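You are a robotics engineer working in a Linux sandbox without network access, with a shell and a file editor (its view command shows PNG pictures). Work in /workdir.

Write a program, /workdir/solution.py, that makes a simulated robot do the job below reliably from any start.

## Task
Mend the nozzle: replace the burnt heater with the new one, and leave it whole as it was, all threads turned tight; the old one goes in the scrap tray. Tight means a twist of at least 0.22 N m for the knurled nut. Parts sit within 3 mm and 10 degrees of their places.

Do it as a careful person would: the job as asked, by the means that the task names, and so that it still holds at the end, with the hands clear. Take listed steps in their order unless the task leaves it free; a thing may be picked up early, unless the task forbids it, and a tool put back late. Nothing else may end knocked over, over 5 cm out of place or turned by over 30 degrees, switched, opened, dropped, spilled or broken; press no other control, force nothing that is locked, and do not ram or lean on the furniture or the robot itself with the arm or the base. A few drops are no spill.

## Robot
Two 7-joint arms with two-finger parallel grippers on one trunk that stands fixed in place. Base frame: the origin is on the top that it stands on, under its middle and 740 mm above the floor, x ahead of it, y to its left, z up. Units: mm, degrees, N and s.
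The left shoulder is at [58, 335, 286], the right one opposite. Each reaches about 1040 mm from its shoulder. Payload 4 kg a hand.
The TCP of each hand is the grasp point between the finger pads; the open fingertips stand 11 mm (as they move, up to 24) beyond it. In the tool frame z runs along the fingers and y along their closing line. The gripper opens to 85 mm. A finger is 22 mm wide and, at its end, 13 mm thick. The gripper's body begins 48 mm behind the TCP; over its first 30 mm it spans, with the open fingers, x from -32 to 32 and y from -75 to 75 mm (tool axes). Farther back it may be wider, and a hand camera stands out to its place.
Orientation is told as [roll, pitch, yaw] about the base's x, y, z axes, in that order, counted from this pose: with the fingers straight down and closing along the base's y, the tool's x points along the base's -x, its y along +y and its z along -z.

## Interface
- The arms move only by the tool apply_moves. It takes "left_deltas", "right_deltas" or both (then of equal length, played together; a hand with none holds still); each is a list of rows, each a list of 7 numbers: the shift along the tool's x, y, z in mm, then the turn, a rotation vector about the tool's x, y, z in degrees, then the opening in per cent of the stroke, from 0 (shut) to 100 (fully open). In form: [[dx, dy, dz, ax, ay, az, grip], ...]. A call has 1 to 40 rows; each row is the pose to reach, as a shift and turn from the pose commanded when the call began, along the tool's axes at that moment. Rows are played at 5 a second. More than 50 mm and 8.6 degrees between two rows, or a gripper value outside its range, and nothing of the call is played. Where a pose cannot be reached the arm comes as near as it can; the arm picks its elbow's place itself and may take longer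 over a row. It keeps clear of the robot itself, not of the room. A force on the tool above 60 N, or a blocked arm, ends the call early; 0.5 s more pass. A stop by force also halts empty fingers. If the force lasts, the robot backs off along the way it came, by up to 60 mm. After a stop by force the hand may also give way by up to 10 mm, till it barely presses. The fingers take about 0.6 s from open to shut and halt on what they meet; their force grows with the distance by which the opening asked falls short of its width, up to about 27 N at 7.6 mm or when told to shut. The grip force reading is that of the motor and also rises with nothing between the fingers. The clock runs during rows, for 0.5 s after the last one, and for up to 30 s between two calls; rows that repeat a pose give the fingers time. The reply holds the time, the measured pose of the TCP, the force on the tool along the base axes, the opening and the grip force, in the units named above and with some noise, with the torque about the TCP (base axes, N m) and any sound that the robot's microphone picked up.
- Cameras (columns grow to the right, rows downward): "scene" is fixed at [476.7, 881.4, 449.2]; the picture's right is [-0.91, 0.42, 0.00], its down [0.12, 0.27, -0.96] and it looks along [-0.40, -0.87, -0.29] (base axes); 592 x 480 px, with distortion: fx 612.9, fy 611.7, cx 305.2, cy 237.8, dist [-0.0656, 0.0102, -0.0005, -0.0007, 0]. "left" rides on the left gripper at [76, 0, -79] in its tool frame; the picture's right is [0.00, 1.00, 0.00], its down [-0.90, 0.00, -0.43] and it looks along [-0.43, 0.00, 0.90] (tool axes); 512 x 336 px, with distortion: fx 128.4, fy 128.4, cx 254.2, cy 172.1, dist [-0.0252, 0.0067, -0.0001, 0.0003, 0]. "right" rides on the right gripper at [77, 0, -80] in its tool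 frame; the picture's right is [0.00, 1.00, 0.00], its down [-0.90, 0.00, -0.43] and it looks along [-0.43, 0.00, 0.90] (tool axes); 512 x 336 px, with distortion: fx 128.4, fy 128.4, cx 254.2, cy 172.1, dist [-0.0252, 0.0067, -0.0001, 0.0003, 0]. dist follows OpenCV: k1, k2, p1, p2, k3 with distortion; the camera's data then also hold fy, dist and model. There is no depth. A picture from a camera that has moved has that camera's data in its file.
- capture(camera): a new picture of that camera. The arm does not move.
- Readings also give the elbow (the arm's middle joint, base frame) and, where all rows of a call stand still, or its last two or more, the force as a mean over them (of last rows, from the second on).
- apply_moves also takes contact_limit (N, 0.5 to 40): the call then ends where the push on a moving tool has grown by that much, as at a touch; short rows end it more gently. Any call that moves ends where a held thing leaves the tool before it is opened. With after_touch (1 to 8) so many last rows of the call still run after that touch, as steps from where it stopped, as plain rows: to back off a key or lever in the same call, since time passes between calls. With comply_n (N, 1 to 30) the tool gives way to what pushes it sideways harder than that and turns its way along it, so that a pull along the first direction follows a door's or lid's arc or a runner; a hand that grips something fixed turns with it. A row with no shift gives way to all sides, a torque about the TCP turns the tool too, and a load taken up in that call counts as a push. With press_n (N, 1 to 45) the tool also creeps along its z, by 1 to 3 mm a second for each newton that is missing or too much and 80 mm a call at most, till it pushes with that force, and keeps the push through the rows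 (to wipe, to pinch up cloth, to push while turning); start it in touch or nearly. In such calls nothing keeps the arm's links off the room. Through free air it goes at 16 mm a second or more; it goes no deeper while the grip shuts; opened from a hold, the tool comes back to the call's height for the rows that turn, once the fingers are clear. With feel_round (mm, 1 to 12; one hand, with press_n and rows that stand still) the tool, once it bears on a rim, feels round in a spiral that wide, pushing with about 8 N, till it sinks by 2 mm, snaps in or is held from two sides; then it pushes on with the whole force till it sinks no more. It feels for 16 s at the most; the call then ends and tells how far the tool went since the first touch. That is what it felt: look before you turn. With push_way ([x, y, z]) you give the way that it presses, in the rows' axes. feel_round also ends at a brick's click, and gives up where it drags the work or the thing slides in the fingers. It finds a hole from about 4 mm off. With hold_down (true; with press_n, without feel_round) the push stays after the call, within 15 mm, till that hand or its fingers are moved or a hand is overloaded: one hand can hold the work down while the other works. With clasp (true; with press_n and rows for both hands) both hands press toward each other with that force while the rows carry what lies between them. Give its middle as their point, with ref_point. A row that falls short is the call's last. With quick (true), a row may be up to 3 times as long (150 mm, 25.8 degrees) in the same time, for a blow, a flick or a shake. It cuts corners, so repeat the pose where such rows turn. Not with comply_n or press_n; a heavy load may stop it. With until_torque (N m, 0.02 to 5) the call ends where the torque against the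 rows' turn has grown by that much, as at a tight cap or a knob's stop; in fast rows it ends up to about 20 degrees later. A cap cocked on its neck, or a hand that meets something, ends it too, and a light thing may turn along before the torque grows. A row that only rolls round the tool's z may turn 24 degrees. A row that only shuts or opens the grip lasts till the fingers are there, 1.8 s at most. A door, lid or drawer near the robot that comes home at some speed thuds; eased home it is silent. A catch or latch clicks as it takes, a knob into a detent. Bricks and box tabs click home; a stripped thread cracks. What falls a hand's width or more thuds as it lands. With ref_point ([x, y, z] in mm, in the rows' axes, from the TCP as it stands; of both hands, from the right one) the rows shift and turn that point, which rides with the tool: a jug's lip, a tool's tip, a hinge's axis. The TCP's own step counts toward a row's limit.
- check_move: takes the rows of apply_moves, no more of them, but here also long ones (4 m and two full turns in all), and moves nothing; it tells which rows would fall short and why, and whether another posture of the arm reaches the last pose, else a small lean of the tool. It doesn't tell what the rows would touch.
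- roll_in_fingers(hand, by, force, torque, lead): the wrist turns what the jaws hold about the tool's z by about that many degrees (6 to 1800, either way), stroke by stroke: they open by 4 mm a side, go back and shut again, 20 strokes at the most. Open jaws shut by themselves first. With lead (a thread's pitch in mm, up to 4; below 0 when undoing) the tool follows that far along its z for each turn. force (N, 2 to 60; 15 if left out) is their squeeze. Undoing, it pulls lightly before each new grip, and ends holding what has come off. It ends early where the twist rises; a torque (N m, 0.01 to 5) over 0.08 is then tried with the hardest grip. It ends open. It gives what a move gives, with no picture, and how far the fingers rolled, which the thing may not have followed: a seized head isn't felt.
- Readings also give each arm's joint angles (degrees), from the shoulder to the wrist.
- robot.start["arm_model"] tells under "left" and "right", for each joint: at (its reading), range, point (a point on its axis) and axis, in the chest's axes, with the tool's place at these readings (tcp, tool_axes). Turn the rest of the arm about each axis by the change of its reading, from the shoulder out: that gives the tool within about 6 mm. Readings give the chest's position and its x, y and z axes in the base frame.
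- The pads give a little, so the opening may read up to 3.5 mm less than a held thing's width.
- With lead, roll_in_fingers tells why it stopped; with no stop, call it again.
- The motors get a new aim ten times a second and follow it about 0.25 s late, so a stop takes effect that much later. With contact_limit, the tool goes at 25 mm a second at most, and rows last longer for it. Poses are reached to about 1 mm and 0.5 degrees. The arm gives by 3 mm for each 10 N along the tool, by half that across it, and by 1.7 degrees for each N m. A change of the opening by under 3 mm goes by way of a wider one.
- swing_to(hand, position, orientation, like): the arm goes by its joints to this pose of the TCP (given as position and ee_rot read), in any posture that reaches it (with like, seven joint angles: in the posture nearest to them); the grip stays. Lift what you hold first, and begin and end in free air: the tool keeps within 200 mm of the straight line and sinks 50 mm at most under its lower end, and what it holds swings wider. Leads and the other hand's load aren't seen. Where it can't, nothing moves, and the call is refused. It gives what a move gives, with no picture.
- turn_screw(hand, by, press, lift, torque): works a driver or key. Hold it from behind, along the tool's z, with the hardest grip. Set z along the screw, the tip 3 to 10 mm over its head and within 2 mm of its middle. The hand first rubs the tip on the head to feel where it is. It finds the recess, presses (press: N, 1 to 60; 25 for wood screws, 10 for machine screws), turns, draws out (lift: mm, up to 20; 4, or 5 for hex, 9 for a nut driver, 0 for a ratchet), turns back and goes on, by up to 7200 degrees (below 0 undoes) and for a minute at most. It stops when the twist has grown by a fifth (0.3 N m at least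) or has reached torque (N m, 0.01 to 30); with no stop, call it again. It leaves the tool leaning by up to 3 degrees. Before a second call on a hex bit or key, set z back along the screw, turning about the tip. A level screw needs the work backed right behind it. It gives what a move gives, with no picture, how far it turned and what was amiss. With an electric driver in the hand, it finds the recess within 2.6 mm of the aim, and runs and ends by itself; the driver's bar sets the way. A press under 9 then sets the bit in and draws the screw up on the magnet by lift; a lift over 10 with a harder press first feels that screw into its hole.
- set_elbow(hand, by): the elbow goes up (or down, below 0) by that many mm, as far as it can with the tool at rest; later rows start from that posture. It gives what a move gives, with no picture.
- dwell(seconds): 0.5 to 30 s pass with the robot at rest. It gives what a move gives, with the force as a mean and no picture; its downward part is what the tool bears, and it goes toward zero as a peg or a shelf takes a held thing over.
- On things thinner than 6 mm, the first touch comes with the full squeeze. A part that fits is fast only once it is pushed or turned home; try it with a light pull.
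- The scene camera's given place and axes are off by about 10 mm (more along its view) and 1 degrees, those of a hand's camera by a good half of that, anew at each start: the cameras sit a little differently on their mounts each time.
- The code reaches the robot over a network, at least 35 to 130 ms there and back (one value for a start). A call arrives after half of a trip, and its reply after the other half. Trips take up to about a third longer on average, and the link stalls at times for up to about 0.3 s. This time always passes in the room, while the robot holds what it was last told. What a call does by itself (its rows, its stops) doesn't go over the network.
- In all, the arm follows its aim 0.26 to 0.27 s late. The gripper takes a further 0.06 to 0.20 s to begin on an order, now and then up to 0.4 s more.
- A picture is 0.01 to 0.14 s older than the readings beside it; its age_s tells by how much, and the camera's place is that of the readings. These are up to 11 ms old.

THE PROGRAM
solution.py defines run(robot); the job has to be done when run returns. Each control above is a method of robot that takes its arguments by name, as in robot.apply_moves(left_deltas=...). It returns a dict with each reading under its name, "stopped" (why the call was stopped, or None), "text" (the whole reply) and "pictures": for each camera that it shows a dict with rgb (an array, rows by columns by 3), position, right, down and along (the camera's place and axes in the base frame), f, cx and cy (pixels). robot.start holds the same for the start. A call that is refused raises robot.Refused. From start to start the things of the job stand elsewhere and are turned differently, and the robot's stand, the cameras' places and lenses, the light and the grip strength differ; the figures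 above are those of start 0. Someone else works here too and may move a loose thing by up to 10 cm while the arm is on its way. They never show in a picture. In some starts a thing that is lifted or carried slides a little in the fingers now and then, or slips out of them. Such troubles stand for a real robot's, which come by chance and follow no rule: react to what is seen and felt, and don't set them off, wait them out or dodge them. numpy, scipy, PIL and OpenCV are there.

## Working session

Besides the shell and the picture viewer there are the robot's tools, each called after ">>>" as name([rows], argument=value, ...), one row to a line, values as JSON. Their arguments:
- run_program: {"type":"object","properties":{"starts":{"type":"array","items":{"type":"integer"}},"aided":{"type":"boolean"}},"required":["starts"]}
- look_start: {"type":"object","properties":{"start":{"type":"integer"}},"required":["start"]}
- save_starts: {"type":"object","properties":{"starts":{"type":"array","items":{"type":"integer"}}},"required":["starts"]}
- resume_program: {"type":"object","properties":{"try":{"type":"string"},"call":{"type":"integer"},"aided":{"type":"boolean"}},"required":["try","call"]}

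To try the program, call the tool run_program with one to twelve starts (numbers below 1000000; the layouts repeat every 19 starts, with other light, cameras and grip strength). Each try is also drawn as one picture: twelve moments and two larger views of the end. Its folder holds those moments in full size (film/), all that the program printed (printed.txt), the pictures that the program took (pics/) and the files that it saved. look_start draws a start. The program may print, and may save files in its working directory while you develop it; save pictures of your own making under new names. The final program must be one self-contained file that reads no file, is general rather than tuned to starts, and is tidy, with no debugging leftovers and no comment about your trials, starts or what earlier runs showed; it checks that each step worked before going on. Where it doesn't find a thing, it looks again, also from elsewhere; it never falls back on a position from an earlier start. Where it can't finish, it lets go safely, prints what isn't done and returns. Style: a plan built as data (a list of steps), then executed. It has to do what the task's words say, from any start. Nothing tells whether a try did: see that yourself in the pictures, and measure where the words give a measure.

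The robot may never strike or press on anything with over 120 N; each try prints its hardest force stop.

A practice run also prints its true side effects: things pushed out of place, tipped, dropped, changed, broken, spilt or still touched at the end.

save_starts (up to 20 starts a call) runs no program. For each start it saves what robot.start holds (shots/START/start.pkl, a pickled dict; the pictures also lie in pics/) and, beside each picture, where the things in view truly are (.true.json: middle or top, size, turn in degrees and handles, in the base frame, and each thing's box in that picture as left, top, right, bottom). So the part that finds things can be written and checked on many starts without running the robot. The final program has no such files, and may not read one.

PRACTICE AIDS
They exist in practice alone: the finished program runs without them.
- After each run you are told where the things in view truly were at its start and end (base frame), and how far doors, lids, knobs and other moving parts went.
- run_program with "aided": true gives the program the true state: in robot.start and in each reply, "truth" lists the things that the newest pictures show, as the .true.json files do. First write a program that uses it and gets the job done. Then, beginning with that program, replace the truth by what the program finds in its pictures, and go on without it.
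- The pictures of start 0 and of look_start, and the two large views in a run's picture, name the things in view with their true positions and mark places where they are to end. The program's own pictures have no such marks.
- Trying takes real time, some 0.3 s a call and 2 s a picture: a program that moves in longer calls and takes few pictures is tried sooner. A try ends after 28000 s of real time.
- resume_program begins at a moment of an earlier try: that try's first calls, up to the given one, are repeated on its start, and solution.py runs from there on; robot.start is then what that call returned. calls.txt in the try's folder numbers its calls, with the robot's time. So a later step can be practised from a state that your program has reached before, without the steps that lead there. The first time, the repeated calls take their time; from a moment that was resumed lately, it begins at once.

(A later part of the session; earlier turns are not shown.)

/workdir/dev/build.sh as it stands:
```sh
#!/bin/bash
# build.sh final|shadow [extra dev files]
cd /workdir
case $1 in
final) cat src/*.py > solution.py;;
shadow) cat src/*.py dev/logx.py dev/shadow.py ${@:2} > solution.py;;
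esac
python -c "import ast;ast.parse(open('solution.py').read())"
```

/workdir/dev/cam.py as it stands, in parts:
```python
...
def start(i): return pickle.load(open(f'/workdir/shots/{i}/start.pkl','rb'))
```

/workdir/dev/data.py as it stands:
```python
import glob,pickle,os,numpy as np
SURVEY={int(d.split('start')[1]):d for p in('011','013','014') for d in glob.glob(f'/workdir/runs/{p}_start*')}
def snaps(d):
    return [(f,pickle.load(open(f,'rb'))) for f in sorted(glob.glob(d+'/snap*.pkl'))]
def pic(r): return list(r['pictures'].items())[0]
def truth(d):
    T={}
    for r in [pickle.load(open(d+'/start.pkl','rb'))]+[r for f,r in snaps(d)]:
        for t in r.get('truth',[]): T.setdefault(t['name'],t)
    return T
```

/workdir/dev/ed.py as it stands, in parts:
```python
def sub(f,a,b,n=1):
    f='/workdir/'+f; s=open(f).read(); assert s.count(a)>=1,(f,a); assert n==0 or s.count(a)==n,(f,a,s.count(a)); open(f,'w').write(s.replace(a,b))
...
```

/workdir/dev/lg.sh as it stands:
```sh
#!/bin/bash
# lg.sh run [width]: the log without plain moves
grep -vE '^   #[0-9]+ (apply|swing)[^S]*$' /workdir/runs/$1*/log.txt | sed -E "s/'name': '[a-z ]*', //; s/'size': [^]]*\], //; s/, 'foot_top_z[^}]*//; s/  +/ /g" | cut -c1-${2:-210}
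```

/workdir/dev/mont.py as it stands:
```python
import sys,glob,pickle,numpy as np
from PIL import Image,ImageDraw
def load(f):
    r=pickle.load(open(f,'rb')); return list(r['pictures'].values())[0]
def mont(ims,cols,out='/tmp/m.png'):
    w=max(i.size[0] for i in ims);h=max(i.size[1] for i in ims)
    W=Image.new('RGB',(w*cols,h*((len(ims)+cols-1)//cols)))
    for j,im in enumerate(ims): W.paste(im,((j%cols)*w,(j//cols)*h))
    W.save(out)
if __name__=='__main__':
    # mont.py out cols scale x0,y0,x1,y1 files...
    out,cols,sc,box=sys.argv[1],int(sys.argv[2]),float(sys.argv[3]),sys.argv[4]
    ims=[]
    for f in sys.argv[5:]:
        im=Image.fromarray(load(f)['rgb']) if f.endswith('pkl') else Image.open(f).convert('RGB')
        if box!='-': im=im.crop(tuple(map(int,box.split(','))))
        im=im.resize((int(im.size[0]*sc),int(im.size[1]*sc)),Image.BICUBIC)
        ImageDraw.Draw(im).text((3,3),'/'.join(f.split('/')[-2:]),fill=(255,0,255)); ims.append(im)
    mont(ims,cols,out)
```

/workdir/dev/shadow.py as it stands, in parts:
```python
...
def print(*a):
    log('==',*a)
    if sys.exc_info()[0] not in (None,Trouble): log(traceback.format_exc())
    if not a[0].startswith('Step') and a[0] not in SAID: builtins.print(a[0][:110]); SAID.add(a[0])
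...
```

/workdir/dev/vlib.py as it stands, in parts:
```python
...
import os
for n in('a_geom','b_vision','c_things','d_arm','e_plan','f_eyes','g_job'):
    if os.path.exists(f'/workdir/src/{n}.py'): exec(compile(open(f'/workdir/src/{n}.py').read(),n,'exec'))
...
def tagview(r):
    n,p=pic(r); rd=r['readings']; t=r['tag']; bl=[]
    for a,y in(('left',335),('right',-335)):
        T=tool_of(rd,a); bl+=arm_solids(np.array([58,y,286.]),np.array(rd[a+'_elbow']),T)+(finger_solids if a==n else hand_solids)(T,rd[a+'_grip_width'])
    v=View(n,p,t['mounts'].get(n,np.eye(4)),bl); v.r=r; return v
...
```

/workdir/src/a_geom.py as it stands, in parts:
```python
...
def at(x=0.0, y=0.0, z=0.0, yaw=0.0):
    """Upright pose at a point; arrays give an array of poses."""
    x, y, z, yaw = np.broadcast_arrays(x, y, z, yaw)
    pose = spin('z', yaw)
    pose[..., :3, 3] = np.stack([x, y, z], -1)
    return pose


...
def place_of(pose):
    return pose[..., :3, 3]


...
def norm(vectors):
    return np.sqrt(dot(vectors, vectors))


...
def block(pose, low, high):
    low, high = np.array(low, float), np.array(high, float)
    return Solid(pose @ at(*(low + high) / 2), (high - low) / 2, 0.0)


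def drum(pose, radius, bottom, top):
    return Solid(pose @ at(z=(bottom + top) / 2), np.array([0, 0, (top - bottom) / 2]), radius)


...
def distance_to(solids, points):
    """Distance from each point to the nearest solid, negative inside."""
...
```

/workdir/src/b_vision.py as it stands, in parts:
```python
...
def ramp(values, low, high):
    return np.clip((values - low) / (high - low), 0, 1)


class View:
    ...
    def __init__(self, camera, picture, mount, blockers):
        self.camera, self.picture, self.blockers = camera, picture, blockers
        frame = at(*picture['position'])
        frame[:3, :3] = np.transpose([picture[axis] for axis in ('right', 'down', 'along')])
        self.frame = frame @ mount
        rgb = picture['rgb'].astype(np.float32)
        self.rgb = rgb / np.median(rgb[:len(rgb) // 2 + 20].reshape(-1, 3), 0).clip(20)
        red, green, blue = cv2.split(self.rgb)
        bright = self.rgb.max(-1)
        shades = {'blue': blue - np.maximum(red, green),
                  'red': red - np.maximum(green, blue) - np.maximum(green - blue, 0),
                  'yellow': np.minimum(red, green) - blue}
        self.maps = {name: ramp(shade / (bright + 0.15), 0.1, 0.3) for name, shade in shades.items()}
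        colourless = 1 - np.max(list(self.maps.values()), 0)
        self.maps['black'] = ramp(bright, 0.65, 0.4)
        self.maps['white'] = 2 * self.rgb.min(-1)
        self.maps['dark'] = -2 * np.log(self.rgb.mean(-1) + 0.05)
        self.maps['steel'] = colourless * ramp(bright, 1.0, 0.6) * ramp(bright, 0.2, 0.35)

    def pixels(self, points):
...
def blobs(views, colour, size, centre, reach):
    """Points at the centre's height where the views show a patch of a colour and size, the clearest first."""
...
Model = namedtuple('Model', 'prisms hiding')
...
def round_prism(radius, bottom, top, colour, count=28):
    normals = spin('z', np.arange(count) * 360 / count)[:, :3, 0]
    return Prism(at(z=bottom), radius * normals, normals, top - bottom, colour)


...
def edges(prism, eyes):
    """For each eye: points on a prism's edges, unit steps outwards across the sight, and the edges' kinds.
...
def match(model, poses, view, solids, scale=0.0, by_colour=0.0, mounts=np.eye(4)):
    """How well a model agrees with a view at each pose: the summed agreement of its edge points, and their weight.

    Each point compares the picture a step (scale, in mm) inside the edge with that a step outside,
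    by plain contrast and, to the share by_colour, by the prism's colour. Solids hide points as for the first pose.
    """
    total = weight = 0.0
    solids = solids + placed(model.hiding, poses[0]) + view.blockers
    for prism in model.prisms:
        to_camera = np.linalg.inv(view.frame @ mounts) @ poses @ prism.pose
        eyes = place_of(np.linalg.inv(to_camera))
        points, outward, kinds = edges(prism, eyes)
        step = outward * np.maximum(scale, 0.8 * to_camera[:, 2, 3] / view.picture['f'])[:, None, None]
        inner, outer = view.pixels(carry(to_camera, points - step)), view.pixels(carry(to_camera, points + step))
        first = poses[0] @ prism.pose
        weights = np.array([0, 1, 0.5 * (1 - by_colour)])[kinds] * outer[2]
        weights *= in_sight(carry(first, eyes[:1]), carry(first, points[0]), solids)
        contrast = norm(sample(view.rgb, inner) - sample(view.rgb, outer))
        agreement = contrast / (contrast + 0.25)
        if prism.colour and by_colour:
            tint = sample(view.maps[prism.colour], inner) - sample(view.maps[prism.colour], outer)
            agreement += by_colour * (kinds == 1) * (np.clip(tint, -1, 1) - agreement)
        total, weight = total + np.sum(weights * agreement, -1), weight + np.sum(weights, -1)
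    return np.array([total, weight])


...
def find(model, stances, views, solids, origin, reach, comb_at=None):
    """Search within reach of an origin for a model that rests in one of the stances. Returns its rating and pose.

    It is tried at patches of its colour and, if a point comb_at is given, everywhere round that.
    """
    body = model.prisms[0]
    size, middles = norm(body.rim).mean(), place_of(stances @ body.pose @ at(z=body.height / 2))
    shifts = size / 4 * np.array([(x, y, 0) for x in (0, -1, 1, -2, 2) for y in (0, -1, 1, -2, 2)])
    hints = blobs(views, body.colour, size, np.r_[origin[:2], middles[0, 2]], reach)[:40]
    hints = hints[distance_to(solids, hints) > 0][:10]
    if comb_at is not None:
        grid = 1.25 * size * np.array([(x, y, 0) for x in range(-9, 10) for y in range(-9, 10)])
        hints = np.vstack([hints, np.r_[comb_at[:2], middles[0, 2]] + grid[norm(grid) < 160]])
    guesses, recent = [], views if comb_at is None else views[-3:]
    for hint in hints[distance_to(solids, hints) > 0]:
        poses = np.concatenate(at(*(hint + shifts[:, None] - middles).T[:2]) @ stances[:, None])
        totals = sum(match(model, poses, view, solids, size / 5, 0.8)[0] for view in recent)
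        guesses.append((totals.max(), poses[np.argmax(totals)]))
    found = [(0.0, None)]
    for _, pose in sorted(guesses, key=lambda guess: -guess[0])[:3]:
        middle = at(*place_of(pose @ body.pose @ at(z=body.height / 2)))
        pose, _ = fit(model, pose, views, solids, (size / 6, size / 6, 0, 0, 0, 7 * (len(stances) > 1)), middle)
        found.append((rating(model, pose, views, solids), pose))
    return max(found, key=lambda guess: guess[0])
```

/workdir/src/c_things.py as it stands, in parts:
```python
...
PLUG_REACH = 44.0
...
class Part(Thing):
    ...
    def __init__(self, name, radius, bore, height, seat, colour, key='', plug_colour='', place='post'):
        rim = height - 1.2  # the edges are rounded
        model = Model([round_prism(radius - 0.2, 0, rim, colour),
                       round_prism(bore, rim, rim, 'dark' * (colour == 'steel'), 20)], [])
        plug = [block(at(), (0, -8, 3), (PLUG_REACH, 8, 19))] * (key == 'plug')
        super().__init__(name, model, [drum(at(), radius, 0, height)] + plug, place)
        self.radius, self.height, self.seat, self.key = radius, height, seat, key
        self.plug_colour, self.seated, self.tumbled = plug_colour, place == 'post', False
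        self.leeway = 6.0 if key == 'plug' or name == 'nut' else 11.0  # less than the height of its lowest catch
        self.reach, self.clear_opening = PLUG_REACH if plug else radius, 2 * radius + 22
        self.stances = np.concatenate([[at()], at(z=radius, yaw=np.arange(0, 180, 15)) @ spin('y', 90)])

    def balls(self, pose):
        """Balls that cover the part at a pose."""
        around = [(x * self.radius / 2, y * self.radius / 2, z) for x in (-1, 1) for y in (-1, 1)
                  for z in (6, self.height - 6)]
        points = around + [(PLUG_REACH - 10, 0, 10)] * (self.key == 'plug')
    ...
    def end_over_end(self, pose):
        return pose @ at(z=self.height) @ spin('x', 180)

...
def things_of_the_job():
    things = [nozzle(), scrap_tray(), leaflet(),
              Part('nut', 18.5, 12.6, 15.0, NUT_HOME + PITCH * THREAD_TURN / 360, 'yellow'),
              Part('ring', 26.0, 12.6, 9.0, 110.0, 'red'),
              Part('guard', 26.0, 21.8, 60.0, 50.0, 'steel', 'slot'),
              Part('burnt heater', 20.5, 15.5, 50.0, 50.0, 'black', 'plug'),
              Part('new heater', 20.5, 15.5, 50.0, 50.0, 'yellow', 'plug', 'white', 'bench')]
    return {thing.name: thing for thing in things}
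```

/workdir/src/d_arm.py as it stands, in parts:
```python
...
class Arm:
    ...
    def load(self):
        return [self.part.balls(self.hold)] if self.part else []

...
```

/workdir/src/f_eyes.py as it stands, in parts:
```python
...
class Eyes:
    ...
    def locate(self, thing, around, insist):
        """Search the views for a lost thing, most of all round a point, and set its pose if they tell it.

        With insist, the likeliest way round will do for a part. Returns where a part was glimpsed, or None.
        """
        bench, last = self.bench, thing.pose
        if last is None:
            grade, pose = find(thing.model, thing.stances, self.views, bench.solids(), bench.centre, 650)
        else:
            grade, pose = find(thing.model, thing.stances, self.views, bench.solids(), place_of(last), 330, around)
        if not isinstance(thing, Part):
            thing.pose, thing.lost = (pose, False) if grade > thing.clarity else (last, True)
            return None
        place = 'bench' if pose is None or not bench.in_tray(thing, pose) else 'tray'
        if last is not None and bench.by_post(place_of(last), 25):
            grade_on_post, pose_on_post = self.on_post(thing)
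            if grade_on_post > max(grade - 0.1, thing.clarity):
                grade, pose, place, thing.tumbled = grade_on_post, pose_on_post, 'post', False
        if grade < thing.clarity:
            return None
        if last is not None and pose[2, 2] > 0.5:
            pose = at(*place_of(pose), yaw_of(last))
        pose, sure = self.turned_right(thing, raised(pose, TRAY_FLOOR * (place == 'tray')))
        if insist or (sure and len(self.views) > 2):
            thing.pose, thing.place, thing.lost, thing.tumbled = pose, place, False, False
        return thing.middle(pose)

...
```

```bash
cd /workdir && export OMP_NUM_THREADS=1 && cp -r src dev/src_v3 && cat dev/ed.py && cat > dev/t.py <<'E'
from ed import *
sub('b_vision',"""        colourless = 1 - np.max(list(self.maps.values()), 0)
""","")
sub('b_vision',"""        self.maps['steel'] = colourless * ramp(bright, 1.0, 0.6) * ramp(bright, 0.2, 0.35)
""","")
sub('b_vision',"""        points, outward, kinds = edges(prism, eyes)
""","""        points, outward, kinds = edges(prism, eyes)
        if not kinds.any():
            continue
""")
sub('b_vision',"""    hints = blobs(views, body.colour, size, np.r_[origin[:2], middles[0, 2]], reach)[:40]
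    hints = hints[distance_to(solids, hints) > 0][:10]
    if comb_at is not None:
        grid = 1.25 * size * np.array([(x, y, 0) for x in range(-9, 10) for y in range(-9, 10)])
        hints = np.vstack([hints, np.r_[comb_at[:2], middles[0, 2]] + grid[norm(grid) < 160]])
    guesses, recent = [], views if comb_at is None else views[-3:]
    for hint in hints[distance_to(solids, hints) > 0]:
""","""
    def free(points):
        return [point for point in points if distance_to(solids, point) > 0]

    hints = []
    if body.colour:
        hints += free(blobs(views, body.colour, size, np.r_[origin[:2], middles[0, 2]], reach)[:40])[:10]
    if comb_at is not None:
        grid = 1.25 * size * np.array([(x, y, 0) for x in range(-9, 10) for y in range(-9, 10)])
        hints += free(np.r_[comb_at[:2], middles[0, 2]] + grid[norm(grid) < 160])
    guesses, recent = [], views if comb_at is None else views[-3:]
    for hint in hints:
""")
sub('c_things',"""        model = Model([round_prism(radius - 0.2, 0, rim, colour),
                       round_prism(bore, rim, rim, 'dark' * (colour == 'steel'), 20)], [])
        plug = [block(at(), (0, -8, 3), (PLUG_REACH, 8, 19))] * (key == 'plug')
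        super().__init__(name, model, [drum(at(), radius, 0, height)] + plug, place)
        self.radius, self.height, self.seat, self.key = radius, height, seat, key
""","""        self.radius, self.height, self.seat, self.key = radius, height, seat, key
        if colour:
            top = [round_prism(bore, rim, rim, '', 20)]
        else:  # bare steel shows by its bright rim
            top = [round_prism(bore, rim, rim, 'dark'), round_prism(radius - 0.2, rim, rim, 'white')]
        bottom = [prism._replace(pose=self.end_over_end(at()) @ prism.pose) for prism in top]
        model = Model([round_prism(radius - 0.2, 0, rim, colour), *top, *bottom], [])
        plug = [block(at(), (0, -8, 3), (PLUG_REACH, 8, 19))] * (key == 'plug')
        super().__init__(name, model, [drum(at(), radius, 0, height)] + plug, place, 0.3 if colour else 0.4)
""")
sub('c_things',"60.0, 50.0, 'steel', 'slot')","60.0, 50.0, '', 'slot')")
sub('f_eyes',"""        if insist or (sure and len(self.views) > 2):
""","""        close = sum(norm(place_of(view.frame - pose)) < 300 for view in self.views)
        if insist or (sure and close > 1):
""")
E
python dev/t.py && grep -n "total = weight" -A4 src/b_vision.py && cat dev/fake.py
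```

```text
def sub(f,a,b,n=1):
    f='/workdir/'+f; s=open(f).read(); assert s.count(a)>=1,(f,a); assert n==0 or s.count(a)==n,(f,a,s.count(a)); open(f,'w').write(s.replace(a,b))
def between(f,a,b,new):
    f='/workdir/'+f; s=open(f).read(); i=s.index(a); j=s.index(b,i) if b else len(s); open(f,'w').write(s[:i]+new+s[j:])Traceback (most recent call last):
  File "/workdir/dev/t.py", line 2, in <module>
    sub('b_vision',"""        colourless = 1 - np.max(list(self.maps.values()), 0)
    ~~~^^^^^^^^^^^^^^^^^^^^^^^^^^^^^^^^^^^^^^^^^^^^^^^^^^^^^^^^^^^^^^^^^^^^^^^^^^^
    ""","")
    ^^^^^^^
  File "/workdir/dev/ed.py", line 2, in sub
    f='/workdir/'+f; s=open(f).read(); assert s.count(a)>=1,(f,a); assert n==0 or s.count(a)==n,(f,a,s.count(a)); open(f,'w').write(s.replace(a,b))
                       ~~~~^^^
FileNotFoundError: [Errno 2] No such file or directory: '/workdir/b_vision'
```

```bash
cd /workdir && export OMP_NUM_THREADS=1 && sed -i "s#f='/workdir/'+f;#f='/workdir/'+(f if '.' in f else 'src/'+f+'.py');#" dev/ed.py && cat >> dev/t.py <<'E'
sub('b_vision',"    total = weight = 0.0\n    solids = solids +","    total = weight = np.zeros(len(poses))\n    solids = solids +")
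E
python dev/t.py && cat dev/fake.py
```

```text
# kinematic stand-in for the robot, with true poses for eyes: checks the job's logic and planning offline
exec(open('/workdir/dev/vlib.py').read())
TN={'scrap tray':'scrap tray','leaflet':'leaflet','nozzle':'knurled nut','new heater':'heater'}
def true_pose(T,n):
    t=T[TN[n]]
    if n=='scrap tray': return at(*t.get('top',t.get('centre'))[:2],0,t['yaw'])
    if n=='leaflet': return at(*t['centre'][:2],0,t['yaw'])@at(0,-96.5,0)
    return at(*t['centre'][:2],0,t['yaw']-90)@at(-11.5*(n=='new heater'))
class R:
    Refused=KeyError
def setup(s,verbose=False):
    d=SURVEY[s]; T=truth(d); r=R(); r.start=pickle.load(open(d+'/start.pkl','rb')); J=Job(r); J.rows=0; J.T=T
    Arm.pose=property(lambda a:a.aim); Arm.width=property(lambda a:a.opening); Arm.grips=lambda a,p:True; Arm.can_follow=lambda *a:True
    def play(a,poses,openings=None,**k):
        a.rows(poses,0); a.aim=poses[-1]; J.rows+=len(poses)+2.5
        if openings is not None: a.opening=float(np.ravel(openings)[-1]) or 41.
        if 'until_torque' in k and J.undone<50: a.aim=poses[0]; return 'stop'
        if k.get('contact_limit')==5 and J.undone<1440: return 'stop'
    Arm.play=play; Arm.reading=lambda a,w,f=READING:np.array([0,0,999.]) if w=='elbow' else np.ones(7) if w=='joint angles' else f(a,w)
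    for a in J.arms: a.aim=a.rest_pose()
    E=J.eyes
    class V: pass
    def look(c):
        v=V(); a=[a for a in J.arms if a.name==c][0]; v.frame=a.aim@CAMERA; E.views.append(v)
        if verbose and len(E.views)>1: print('  look',c,tool_numbers(a.aim))
    E.look=look
    def locate(th,around,insist): th.pose=true_pose(T,th.name) if th.pose is None else th.pose; th.lost=False
    E.locate=locate; E.confirm=lambda th:True; E.check_hold=lambda a:None; E.with_plug=lambda *a:None
    E.measure_nozzle=lambda c:E.mounts.update({c:0})
    def lower(a,g): a.aim=g@np.linalg.inv(a.hold); J.rows+=25; return 0
    J.lower=lower; J.feel_fork=lambda *a:None
    def td(a,g): a.aim=g; J.rows+=20; return 0
    Arm.touch_down=td
    put=J.put
    def put2(m):
        if verbose or m.score<6 or m.arm is not J.bench.worker: print('  ',m.arm.part.name,m.place,m.arm.name,'%.0f'%m.score,tool_numbers(m.arm.aim),tool_numbers(m.goal@m.grip))
        put(m)
    J.put=put2
    return J,r
np.set_printoptions(precision=0)
POSE=Arm.pose; READING=Arm.reading
if __name__=='__main__':
  for s in (map(int,sys.argv[1:]) if sys.argv[1:] else sorted(SURVEY)):
    Arm.pose=POSE; J,r=setup(s,len(sys.argv)>1); t=time.time()
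    for title,step,*args in PLAN[1:]:
        if not attempt(J,step,args,4): print('FAIL',title); break
    print(s,J.bench.worker.name,J.bench.work_yaws[[0,-1]],J.bench.centre[:2],'rows',J.rows,'%.0fs'%(time.time()-t),flush=True)
```

```bash
cd /workdir && df -h /workdir | tail -1; du -sh runs; bash dev/build.sh shadow
```

```text
/dev/vda        252G  2.6G   79G   4% /
1.2G	runs
```

>>> run_program(starts=[200,201,202,203,204,205,206,207,208,209,210,211], aided=true)

```text
start 200: the program ran to its end; ended at 612 s after 291 calls; force stops 0; side effects: none; picture: runs/029_start200/film.png
truly, at the start (base frame, mm): heater middle [178.0, 289.0, 25.0], turned -127.0 degrees; heat guard middle [80.0, 100.0, 80.0], turned 90.0 degrees; clamp ring middle [80.0, 100.0, 115.0], turned 90.0 degrees; knurled nut middle [80.0, 100.0, 126.0], turned 90.0 degrees; burnt heater middle [92.0, 100.0, 75.0], turned 90.0 degrees; scrap tray top [100.0, -180.0, 4.0], turned 87.0 degrees
truly, at the end (base frame, mm): heater middle [92.0, 100.0, 75.0], turned 90.0 degrees; heat guard middle [81.0, 100.0, 80.0], turned 91.0 degrees; clamp ring middle [81.0, 100.0, 114.0], turned 86.0 degrees; knurled nut middle [80.0, 100.0, 126.0], turned 83.0 degrees; burnt heater middle [113.0, -181.0, 29.0], turned 93.0 degrees; scrap tray top [100.0, -180.0, 4.0], turned 87.0 degrees
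Trouble: the plug of the heater is not in the fork.
Trouble: the right arm did not get there: there is no clear way.
The nozzle is mended.

start 201: the program ran to its end; ended at 516 s after 205 calls; force stops 0; side effects: none; picture: runs/029_start201/film.png
truly, at the start (base frame, mm): heater middle [105.0, -234.0, 25.0], turned 46.0 degrees; heat guard middle [120.0, -100.0, 80.0], turned -90.0 degrees; clamp ring middle [120.0, -100.0, 115.0], turned -90.0 degrees; knurled nut middle [120.0, -100.0, 126.0], turned -90.0 degrees; burnt heater middle [108.0, -100.0, 75.0], turned -90.0 degrees; scrap tray top [100.0, 180.0, 4.0], turned -93.0 degrees; leaflet middle [344.0, -180.0, 133.0], turned -75.0 degrees; resin remover can middle [545.0, 280.0, 91.0], turned -78.0 degrees
truly, at the end (base frame, mm): heat guard middle [120.0, -101.0, 80.0], turned -89.0 degrees; clamp ring middle [121.0, -100.0, 114.0], turned -89.0 degrees; knurled nut middle [120.0, -100.0, 126.0], turned 32.0 degrees; burnt heater middle [87.0, 183.0, 29.0], turned -90.0 degrees; scrap tray top [100.0, 180.0, 4.0], turned -93.0 degrees
Trouble: the left arm did not get there: there is no clear way.
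Trouble: the fingers missed the new heater.
The nozzle is mended.

start 202: the program ran to its end; ended at 475 s after 189 calls; force stops 0; side effects: none; picture: runs/029_start202/film.png
truly, at the start (base frame, mm): heater middle [202.0, 128.0, 25.0], turned 153.0 degrees; heat guard middle [80.0, 150.0, 80.0], turned 90.0 degrees; clamp ring middle [80.0, 150.0, 115.0], turned 90.0 degrees; knurled nut middle [80.0, 150.0, 126.0], turned 90.0 degrees; burnt heater middle [92.0, 150.0, 75.0], turned 90.0 degrees; scrap tray top [100.0, -130.0, 4.0], turned 87.0 degrees; scrap tray middle [100.0, -130.0, 15.0], turned 87.0 degrees
truly, at the end (base frame, mm): heater middle [92.0, 150.0, 75.0], turned 91.0 degrees; heat guard middle [81.0, 150.0, 80.0], turned 90.0 degrees; clamp ring middle [81.0, 150.0, 114.0], turned 89.0 degrees; knurled nut middle [80.0, 150.0, 126.0], turned -48.0 degrees; burnt heater middle [111.0, -132.0, 29.0], turned 90.0 degrees; scrap tray top [100.0, -130.0, 4.0], turned 87.0 degrees
The nozzle is mended.

start 203: the program ran to its end; ended at 679 s after 290 calls; force stops 0; side effects: none; picture: runs/029_start203/film.png
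truly, at the start (base frame, mm): heater middle [171.0, 355.0, 25.0], turned -155.0 degrees; heat guard middle [130.0, 200.0, 80.0], turned 90.0 degrees; clamp ring middle [130.0, 200.0, 115.0], turned 90.0 degrees; knurled nut middle [130.0, 200.0, 126.0], turned 90.0 degrees; burnt heater middle [142.0, 200.0, 75.0], turned 90.0 degrees; scrap tray top [150.0, -80.0, 4.0], turned 87.0 degrees
truly, at the end (base frame, mm): heater middle [142.0, 200.0, 75.0], turned 92.0 degrees; heat guard middle [130.0, 200.0, 80.0], turned 95.0 degrees; clamp ring middle [130.0, 200.0, 114.0], turned 85.0 degrees; knurled nut middle [130.0, 200.0, 126.0], turned 111.0 degrees; burnt heater middle [155.0, -93.0, 29.0], turned 120.0 degrees
Trouble: the right arm did not get there: stopped in row 7 (right hand): the held thing left the tool; the com
Trouble: the right arm did not get there: the arm fell short.
Trouble: the scrap tray is not where it was.
Trouble: the right arm did not get there: there is no clear way.
Trouble: the right arm cannot go down there.
Trouble: the new heater is not where it was.
The nozzle is mended.

start 204: the program ran to its end; ended at 811 s after 319 calls; force stops 0; side effects: none; picture: runs/029_start204/film.png
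truly, at the start (base frame, mm): heater middle [135.0, -548.0, 25.0], turned -22.0 degrees; heat guard middle [170.0, -250.0, 80.0], turned -90.0 degrees; clamp ring middle [170.0, -250.0, 115.0], turned -90.0 degrees; knurled nut middle [170.0, -250.0, 126.0], turned -90.0 degrees; burnt heater middle [158.0, -250.0, 75.0], turned -90.0 degrees; scrap tray top [150.0, 30.0, 4.0], turned -93.0 degrees; leaflet middle [383.0, -386.0, 133.0], turned -87.0 degrees; resin remover can middle [595.0, 130.0, 91.0], turned -78.0 degrees
truly, at the end (base frame, mm): heater middle [158.0, -251.0, 75.0], turned -89.0 degrees; heat guard middle [169.0, -252.0, 80.0], turned -82.0 degrees; clamp ring middle [169.0, -250.0, 114.0], turned -90.0 degrees; knurled nut middle [170.0, -250.0, 126.0], turned -51.0 degrees; burnt heater middle [137.0, 31.0, 29.0], turned -90.0 degrees; scrap tray top [150.0, 30.0, 4.0], turned -93.0 degrees
Trouble: the fingers missed the new heater.
The nozzle is mended.

start 205: the program ran to its end; ended at 2560 s after 385 calls; force stops 0; side effects: none; picture: runs/029_start205/film.png
truly, at the start (base frame, mm): heater middle [32.0, -197.0, 25.0], turned -70.0 degrees; heat guard middle [120.0, -100.0, 80.0], turned -90.0 degrees; clamp ring middle [120.0, -100.0, 115.0], turned -90.0 degrees; knurled nut middle [120.0, -100.0, 126.0], turned -90.0 degrees; burnt heater middle [108.0, -100.0, 75.0], turned -90.0 degrees; scrap tray top [100.0, 180.0, 4.0], turned -93.0 degrees; leaflet middle [343.0, -181.0, 133.0], turned -72.0 degrees
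truly, at the end (base frame, mm): heater middle [108.0, -99.0, 75.0], turned -90.0 degrees; heat guard middle [38.0, 91.0, 25.0], turned 79.0 degrees; clamp ring middle [203.0, -315.0, 5.0], turned -90.0 degrees; knurled nut middle [156.0, -219.0, 8.0], turned 126.0 degrees; burnt heater middle [89.0, 186.0, 29.0], turned -91.0 degrees; scrap tray top [101.0, 189.0, 4.0], turned -94.0 degrees
Trouble: the left arm did not get there: stopped in row 11 (left hand): the held thing left the tool; the comm
Trouble: the left arm did not get there: there is no clear way.
Trouble: the guard is nowhere to be seen.
Not done: refit the heat guard; refit the clamp ring; screw the nut on tight; take the hands away.

start 206: the program ran to its end; ended at 662 s after 266 calls; force stops 0; side effects: none; picture: runs/029_start206/film.png
truly, at the start (base frame, mm): heater middle [173.0, 166.0, 25.0], turned -7.0 degrees; heat guard middle [30.0, 100.0, 80.0], turned 90.0 degrees; clamp ring middle [30.0, 100.0, 115.0], turned 90.0 degrees; knurled nut middle [30.0, 100.0, 126.0], turned 90.0 degrees; burnt heater middle [42.0, 100.0, 75.0], turned 90.0 degrees; scrap tray top [50.0, -180.0, 4.0], turned 87.0 degrees
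truly, at the end (base frame, mm): heater middle [42.0, 101.0, 75.0], turned 90.0 degrees; heat guard middle [29.0, 102.0, 80.0], turned 97.0 degrees; clamp ring middle [30.0, 100.0, 114.0], turned 119.0 degrees; knurled nut middle [30.0, 100.0, 126.0], turned 124.0 degrees; burnt heater middle [62.0, -178.0, 29.0], turned 105.0 degrees; scrap tray top [50.0, -180.0, 4.0], turned 87.0 degrees
Trouble: the guard did not come up: stopped in row 8 (right hand): the held thing left the tool; the commanded
Trouble: the right arm did not get there: there is no clear way.
The nozzle is mended.

start 207: the program ran to its end; ended at 659 s after 299 calls; force stops 0; side effects: none; picture: runs/029_start207/film.png
truly, at the start (base frame, mm): heater middle [156.0, -242.0, 25.0], turned -24.0 degrees; heat guard middle [120.0, -100.0, 80.0], turned -90.0 degrees; clamp ring middle [120.0, -100.0, 115.0], turned -90.0 degrees; knurled nut middle [120.0, -100.0, 126.0], turned -90.0 degrees; burnt heater middle [108.0, -100.0, 75.0], turned -90.0 degrees; scrap tray top [100.0, 180.0, 4.0], turned -93.0 degrees; leaflet middle [412.0, -119.0, 133.0], turned -70.0 degrees; resin remover can middle [545.0, 280.0, 91.0], turned -78.0 degrees
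truly, at the end (base frame, mm): heater middle [108.0, -99.0, 75.0], turned -90.0 degrees; heat guard middle [120.0, -98.0, 80.0], turned -90.0 degrees; clamp ring middle [121.0, -99.0, 114.0], turned -91.0 degrees; knurled nut middle [120.0, -100.0, 126.0], turned 64.0 degrees; burnt heater middle [88.0, 182.0, 29.0], turned -94.0 degrees; scrap tray top [100.0, 180.0, 4.0], turned -93.0 degrees
Trouble: the left arm did not get there: the arm fell short.
Trouble: the nut does not go down the post.
Trouble: the nut did not come up: stopped in row 7 (left hand): the held thing left the tool; the commanded po
The nozzle is mended.

start 208: the program ran to its end; ended at 514 s after 200 calls; force stops 0; side effects: none; picture: runs/029_start208/film.png
truly, at the start (base frame, mm): heater middle [354.0, 26.0, 25.0], turned 2.0 degrees; heat guard middle [230.0, -250.0, 80.0], turned 90.0 degrees; clamp ring middle [230.0, -250.0, 115.0], turned 90.0 degrees; knurled nut middle [230.0, -250.0, 126.0], turned 90.0 degrees; burnt heater middle [242.0, -250.0, 75.0], turned 90.0 degrees; scrap tray top [250.0, -530.0, 4.0], turned 87.0 degrees; scrap tray middle [250.0, -530.0, 15.0], turned 87.0 degrees
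truly, at the end (base frame, mm): heater middle [241.0, -250.0, 75.0], turned 90.0 degrees; heat guard middle [229.0, -249.0, 80.0], turned 85.0 degrees; clamp ring middle [229.0, -250.0, 114.0], turned 90.0 degrees; knurled nut middle [230.0, -250.0, 126.0], turned 113.0 degrees; burnt heater middle [263.0, -515.0, 29.0], turned 65.0 degrees; scrap tray top [250.0, -530.0, 4.0], turned 87.0 degrees; resin remover can middle [-195.0, -630.0, 91.0], turned 102.0 degrees
The nozzle is mended.

start 209: the program ran to its end; ended at 507 s after 191 calls; force stops 0; side effects: none; picture: runs/029_start209/film.png
truly, at the start (base frame, mm): heater middle [176.0, 265.0, 25.0], turned -102.0 degrees; heat guard middle [80.0, 100.0, 80.0], turned 90.0 degrees; clamp ring middle [80.0, 100.0, 115.0], turned 90.0 degrees; knurled nut middle [80.0, 100.0, 126.0], turned 90.0 degrees; burnt heater middle [92.0, 100.0, 75.0], turned 90.0 degrees; scrap tray top [100.0, -180.0, 4.0], turned 87.0 degrees
truly, at the end (base frame, mm): heater middle [92.0, 100.0, 75.0], turned 92.0 degrees; heat guard middle [80.0, 101.0, 80.0], turned 91.0 degrees; clamp ring middle [80.0, 100.0, 114.0], turned 90.0 degrees; knurled nut middle [80.0, 100.0, 126.0], turned 59.0 degrees; burnt heater middle [111.0, -180.0, 29.0], turned 90.0 degrees; scrap tray top [100.0, -180.0, 4.0], turned 87.0 degrees
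The nozzle is mended.

start 210: the program ran to its end; ended at 653 s after 259 calls; force stops 0; side effects: none; picture: runs/029_start210/film.png
truly, at the start (base frame, mm): heater middle [197.0, -363.0, 25.0], turned -19.0 degrees; heat guard middle [170.0, -150.0, 80.0], turned -90.0 degrees; clamp ring middle [170.0, -150.0, 115.0], turned -90.0 degrees; knurled nut middle [170.0, -150.0, 126.0], turned -90.0 degrees; burnt heater middle [158.0, -150.0, 75.0], turned -90.0 degrees; scrap tray top [150.0, 130.0, 4.0], turned -93.0 degrees; leaflet middle [411.0, -65.0, 133.0], turned -91.0 degrees; resin remover can middle [595.0, 230.0, 91.0], turned -78.0 degrees
truly, at the end (base frame, mm): heater middle [158.0, -150.0, 75.0], turned -90.0 degrees; heat guard middle [170.0, -150.0, 80.0], turned -89.0 degrees; clamp ring middle [171.0, -150.0, 114.0], turned -90.0 degrees; knurled nut middle [170.0, -150.0, 126.0], turned 110.0 degrees; burnt heater middle [139.0, 133.0, 29.0], turned -91.0 degrees; scrap tray top [150.0, 130.0, 4.0], turned -93.0 degrees
Trouble: the left arm did not get there: the arm fell short.
Trouble: the fingers missed the new heater.
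Trouble: the new heater did not come up: stopped in row 8 (left hand): the held thing left the tool; the comma
Trouble: the ring did not come up: stopped in row 7 (left hand): the held thing left the tool; the commanded p
The nozzle is mended.

start 211: the program ran to its end; ended at 745 s after 303 calls; force stops 0; side effects: none; picture: runs/029_start211/film.png
truly, at the start (base frame, mm): heater middle [55.0, -498.0, 25.0], turned -82.0 degrees; heat guard middle [170.0, -250.0, 80.0], turned -90.0 degrees; clamp ring middle [170.0, -250.0, 115.0], turned -90.0 degrees; knurled nut middle [170.0, -250.0, 126.0], turned -90.0 degrees; burnt heater middle [158.0, -250.0, 75.0], turned -90.0 degrees; scrap tray top [150.0, 30.0, 4.0], turned -93.0 degrees; resin remover can middle [595.0, 130.0, 91.0], turned -78.0 degrees; leaflet middle [387.0, -261.0, 133.0], turned -89.0 degrees
truly, at the end (base frame, mm): heater middle [158.0, -250.0, 75.0], turned -90.0 degrees; heat guard middle [169.0, -250.0, 80.0], turned -90.0 degrees; clamp ring middle [169.0, -250.0, 114.0], turned -90.0 degrees; knurled nut middle [170.0, -250.0, 126.0], turned -118.0 degrees; burnt heater middle [139.0, 31.0, 29.0], turned -90.0 degrees; scrap tray top [150.0, 30.0, 4.0], turned -93.0 degrees
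The nozzle is mended.
```

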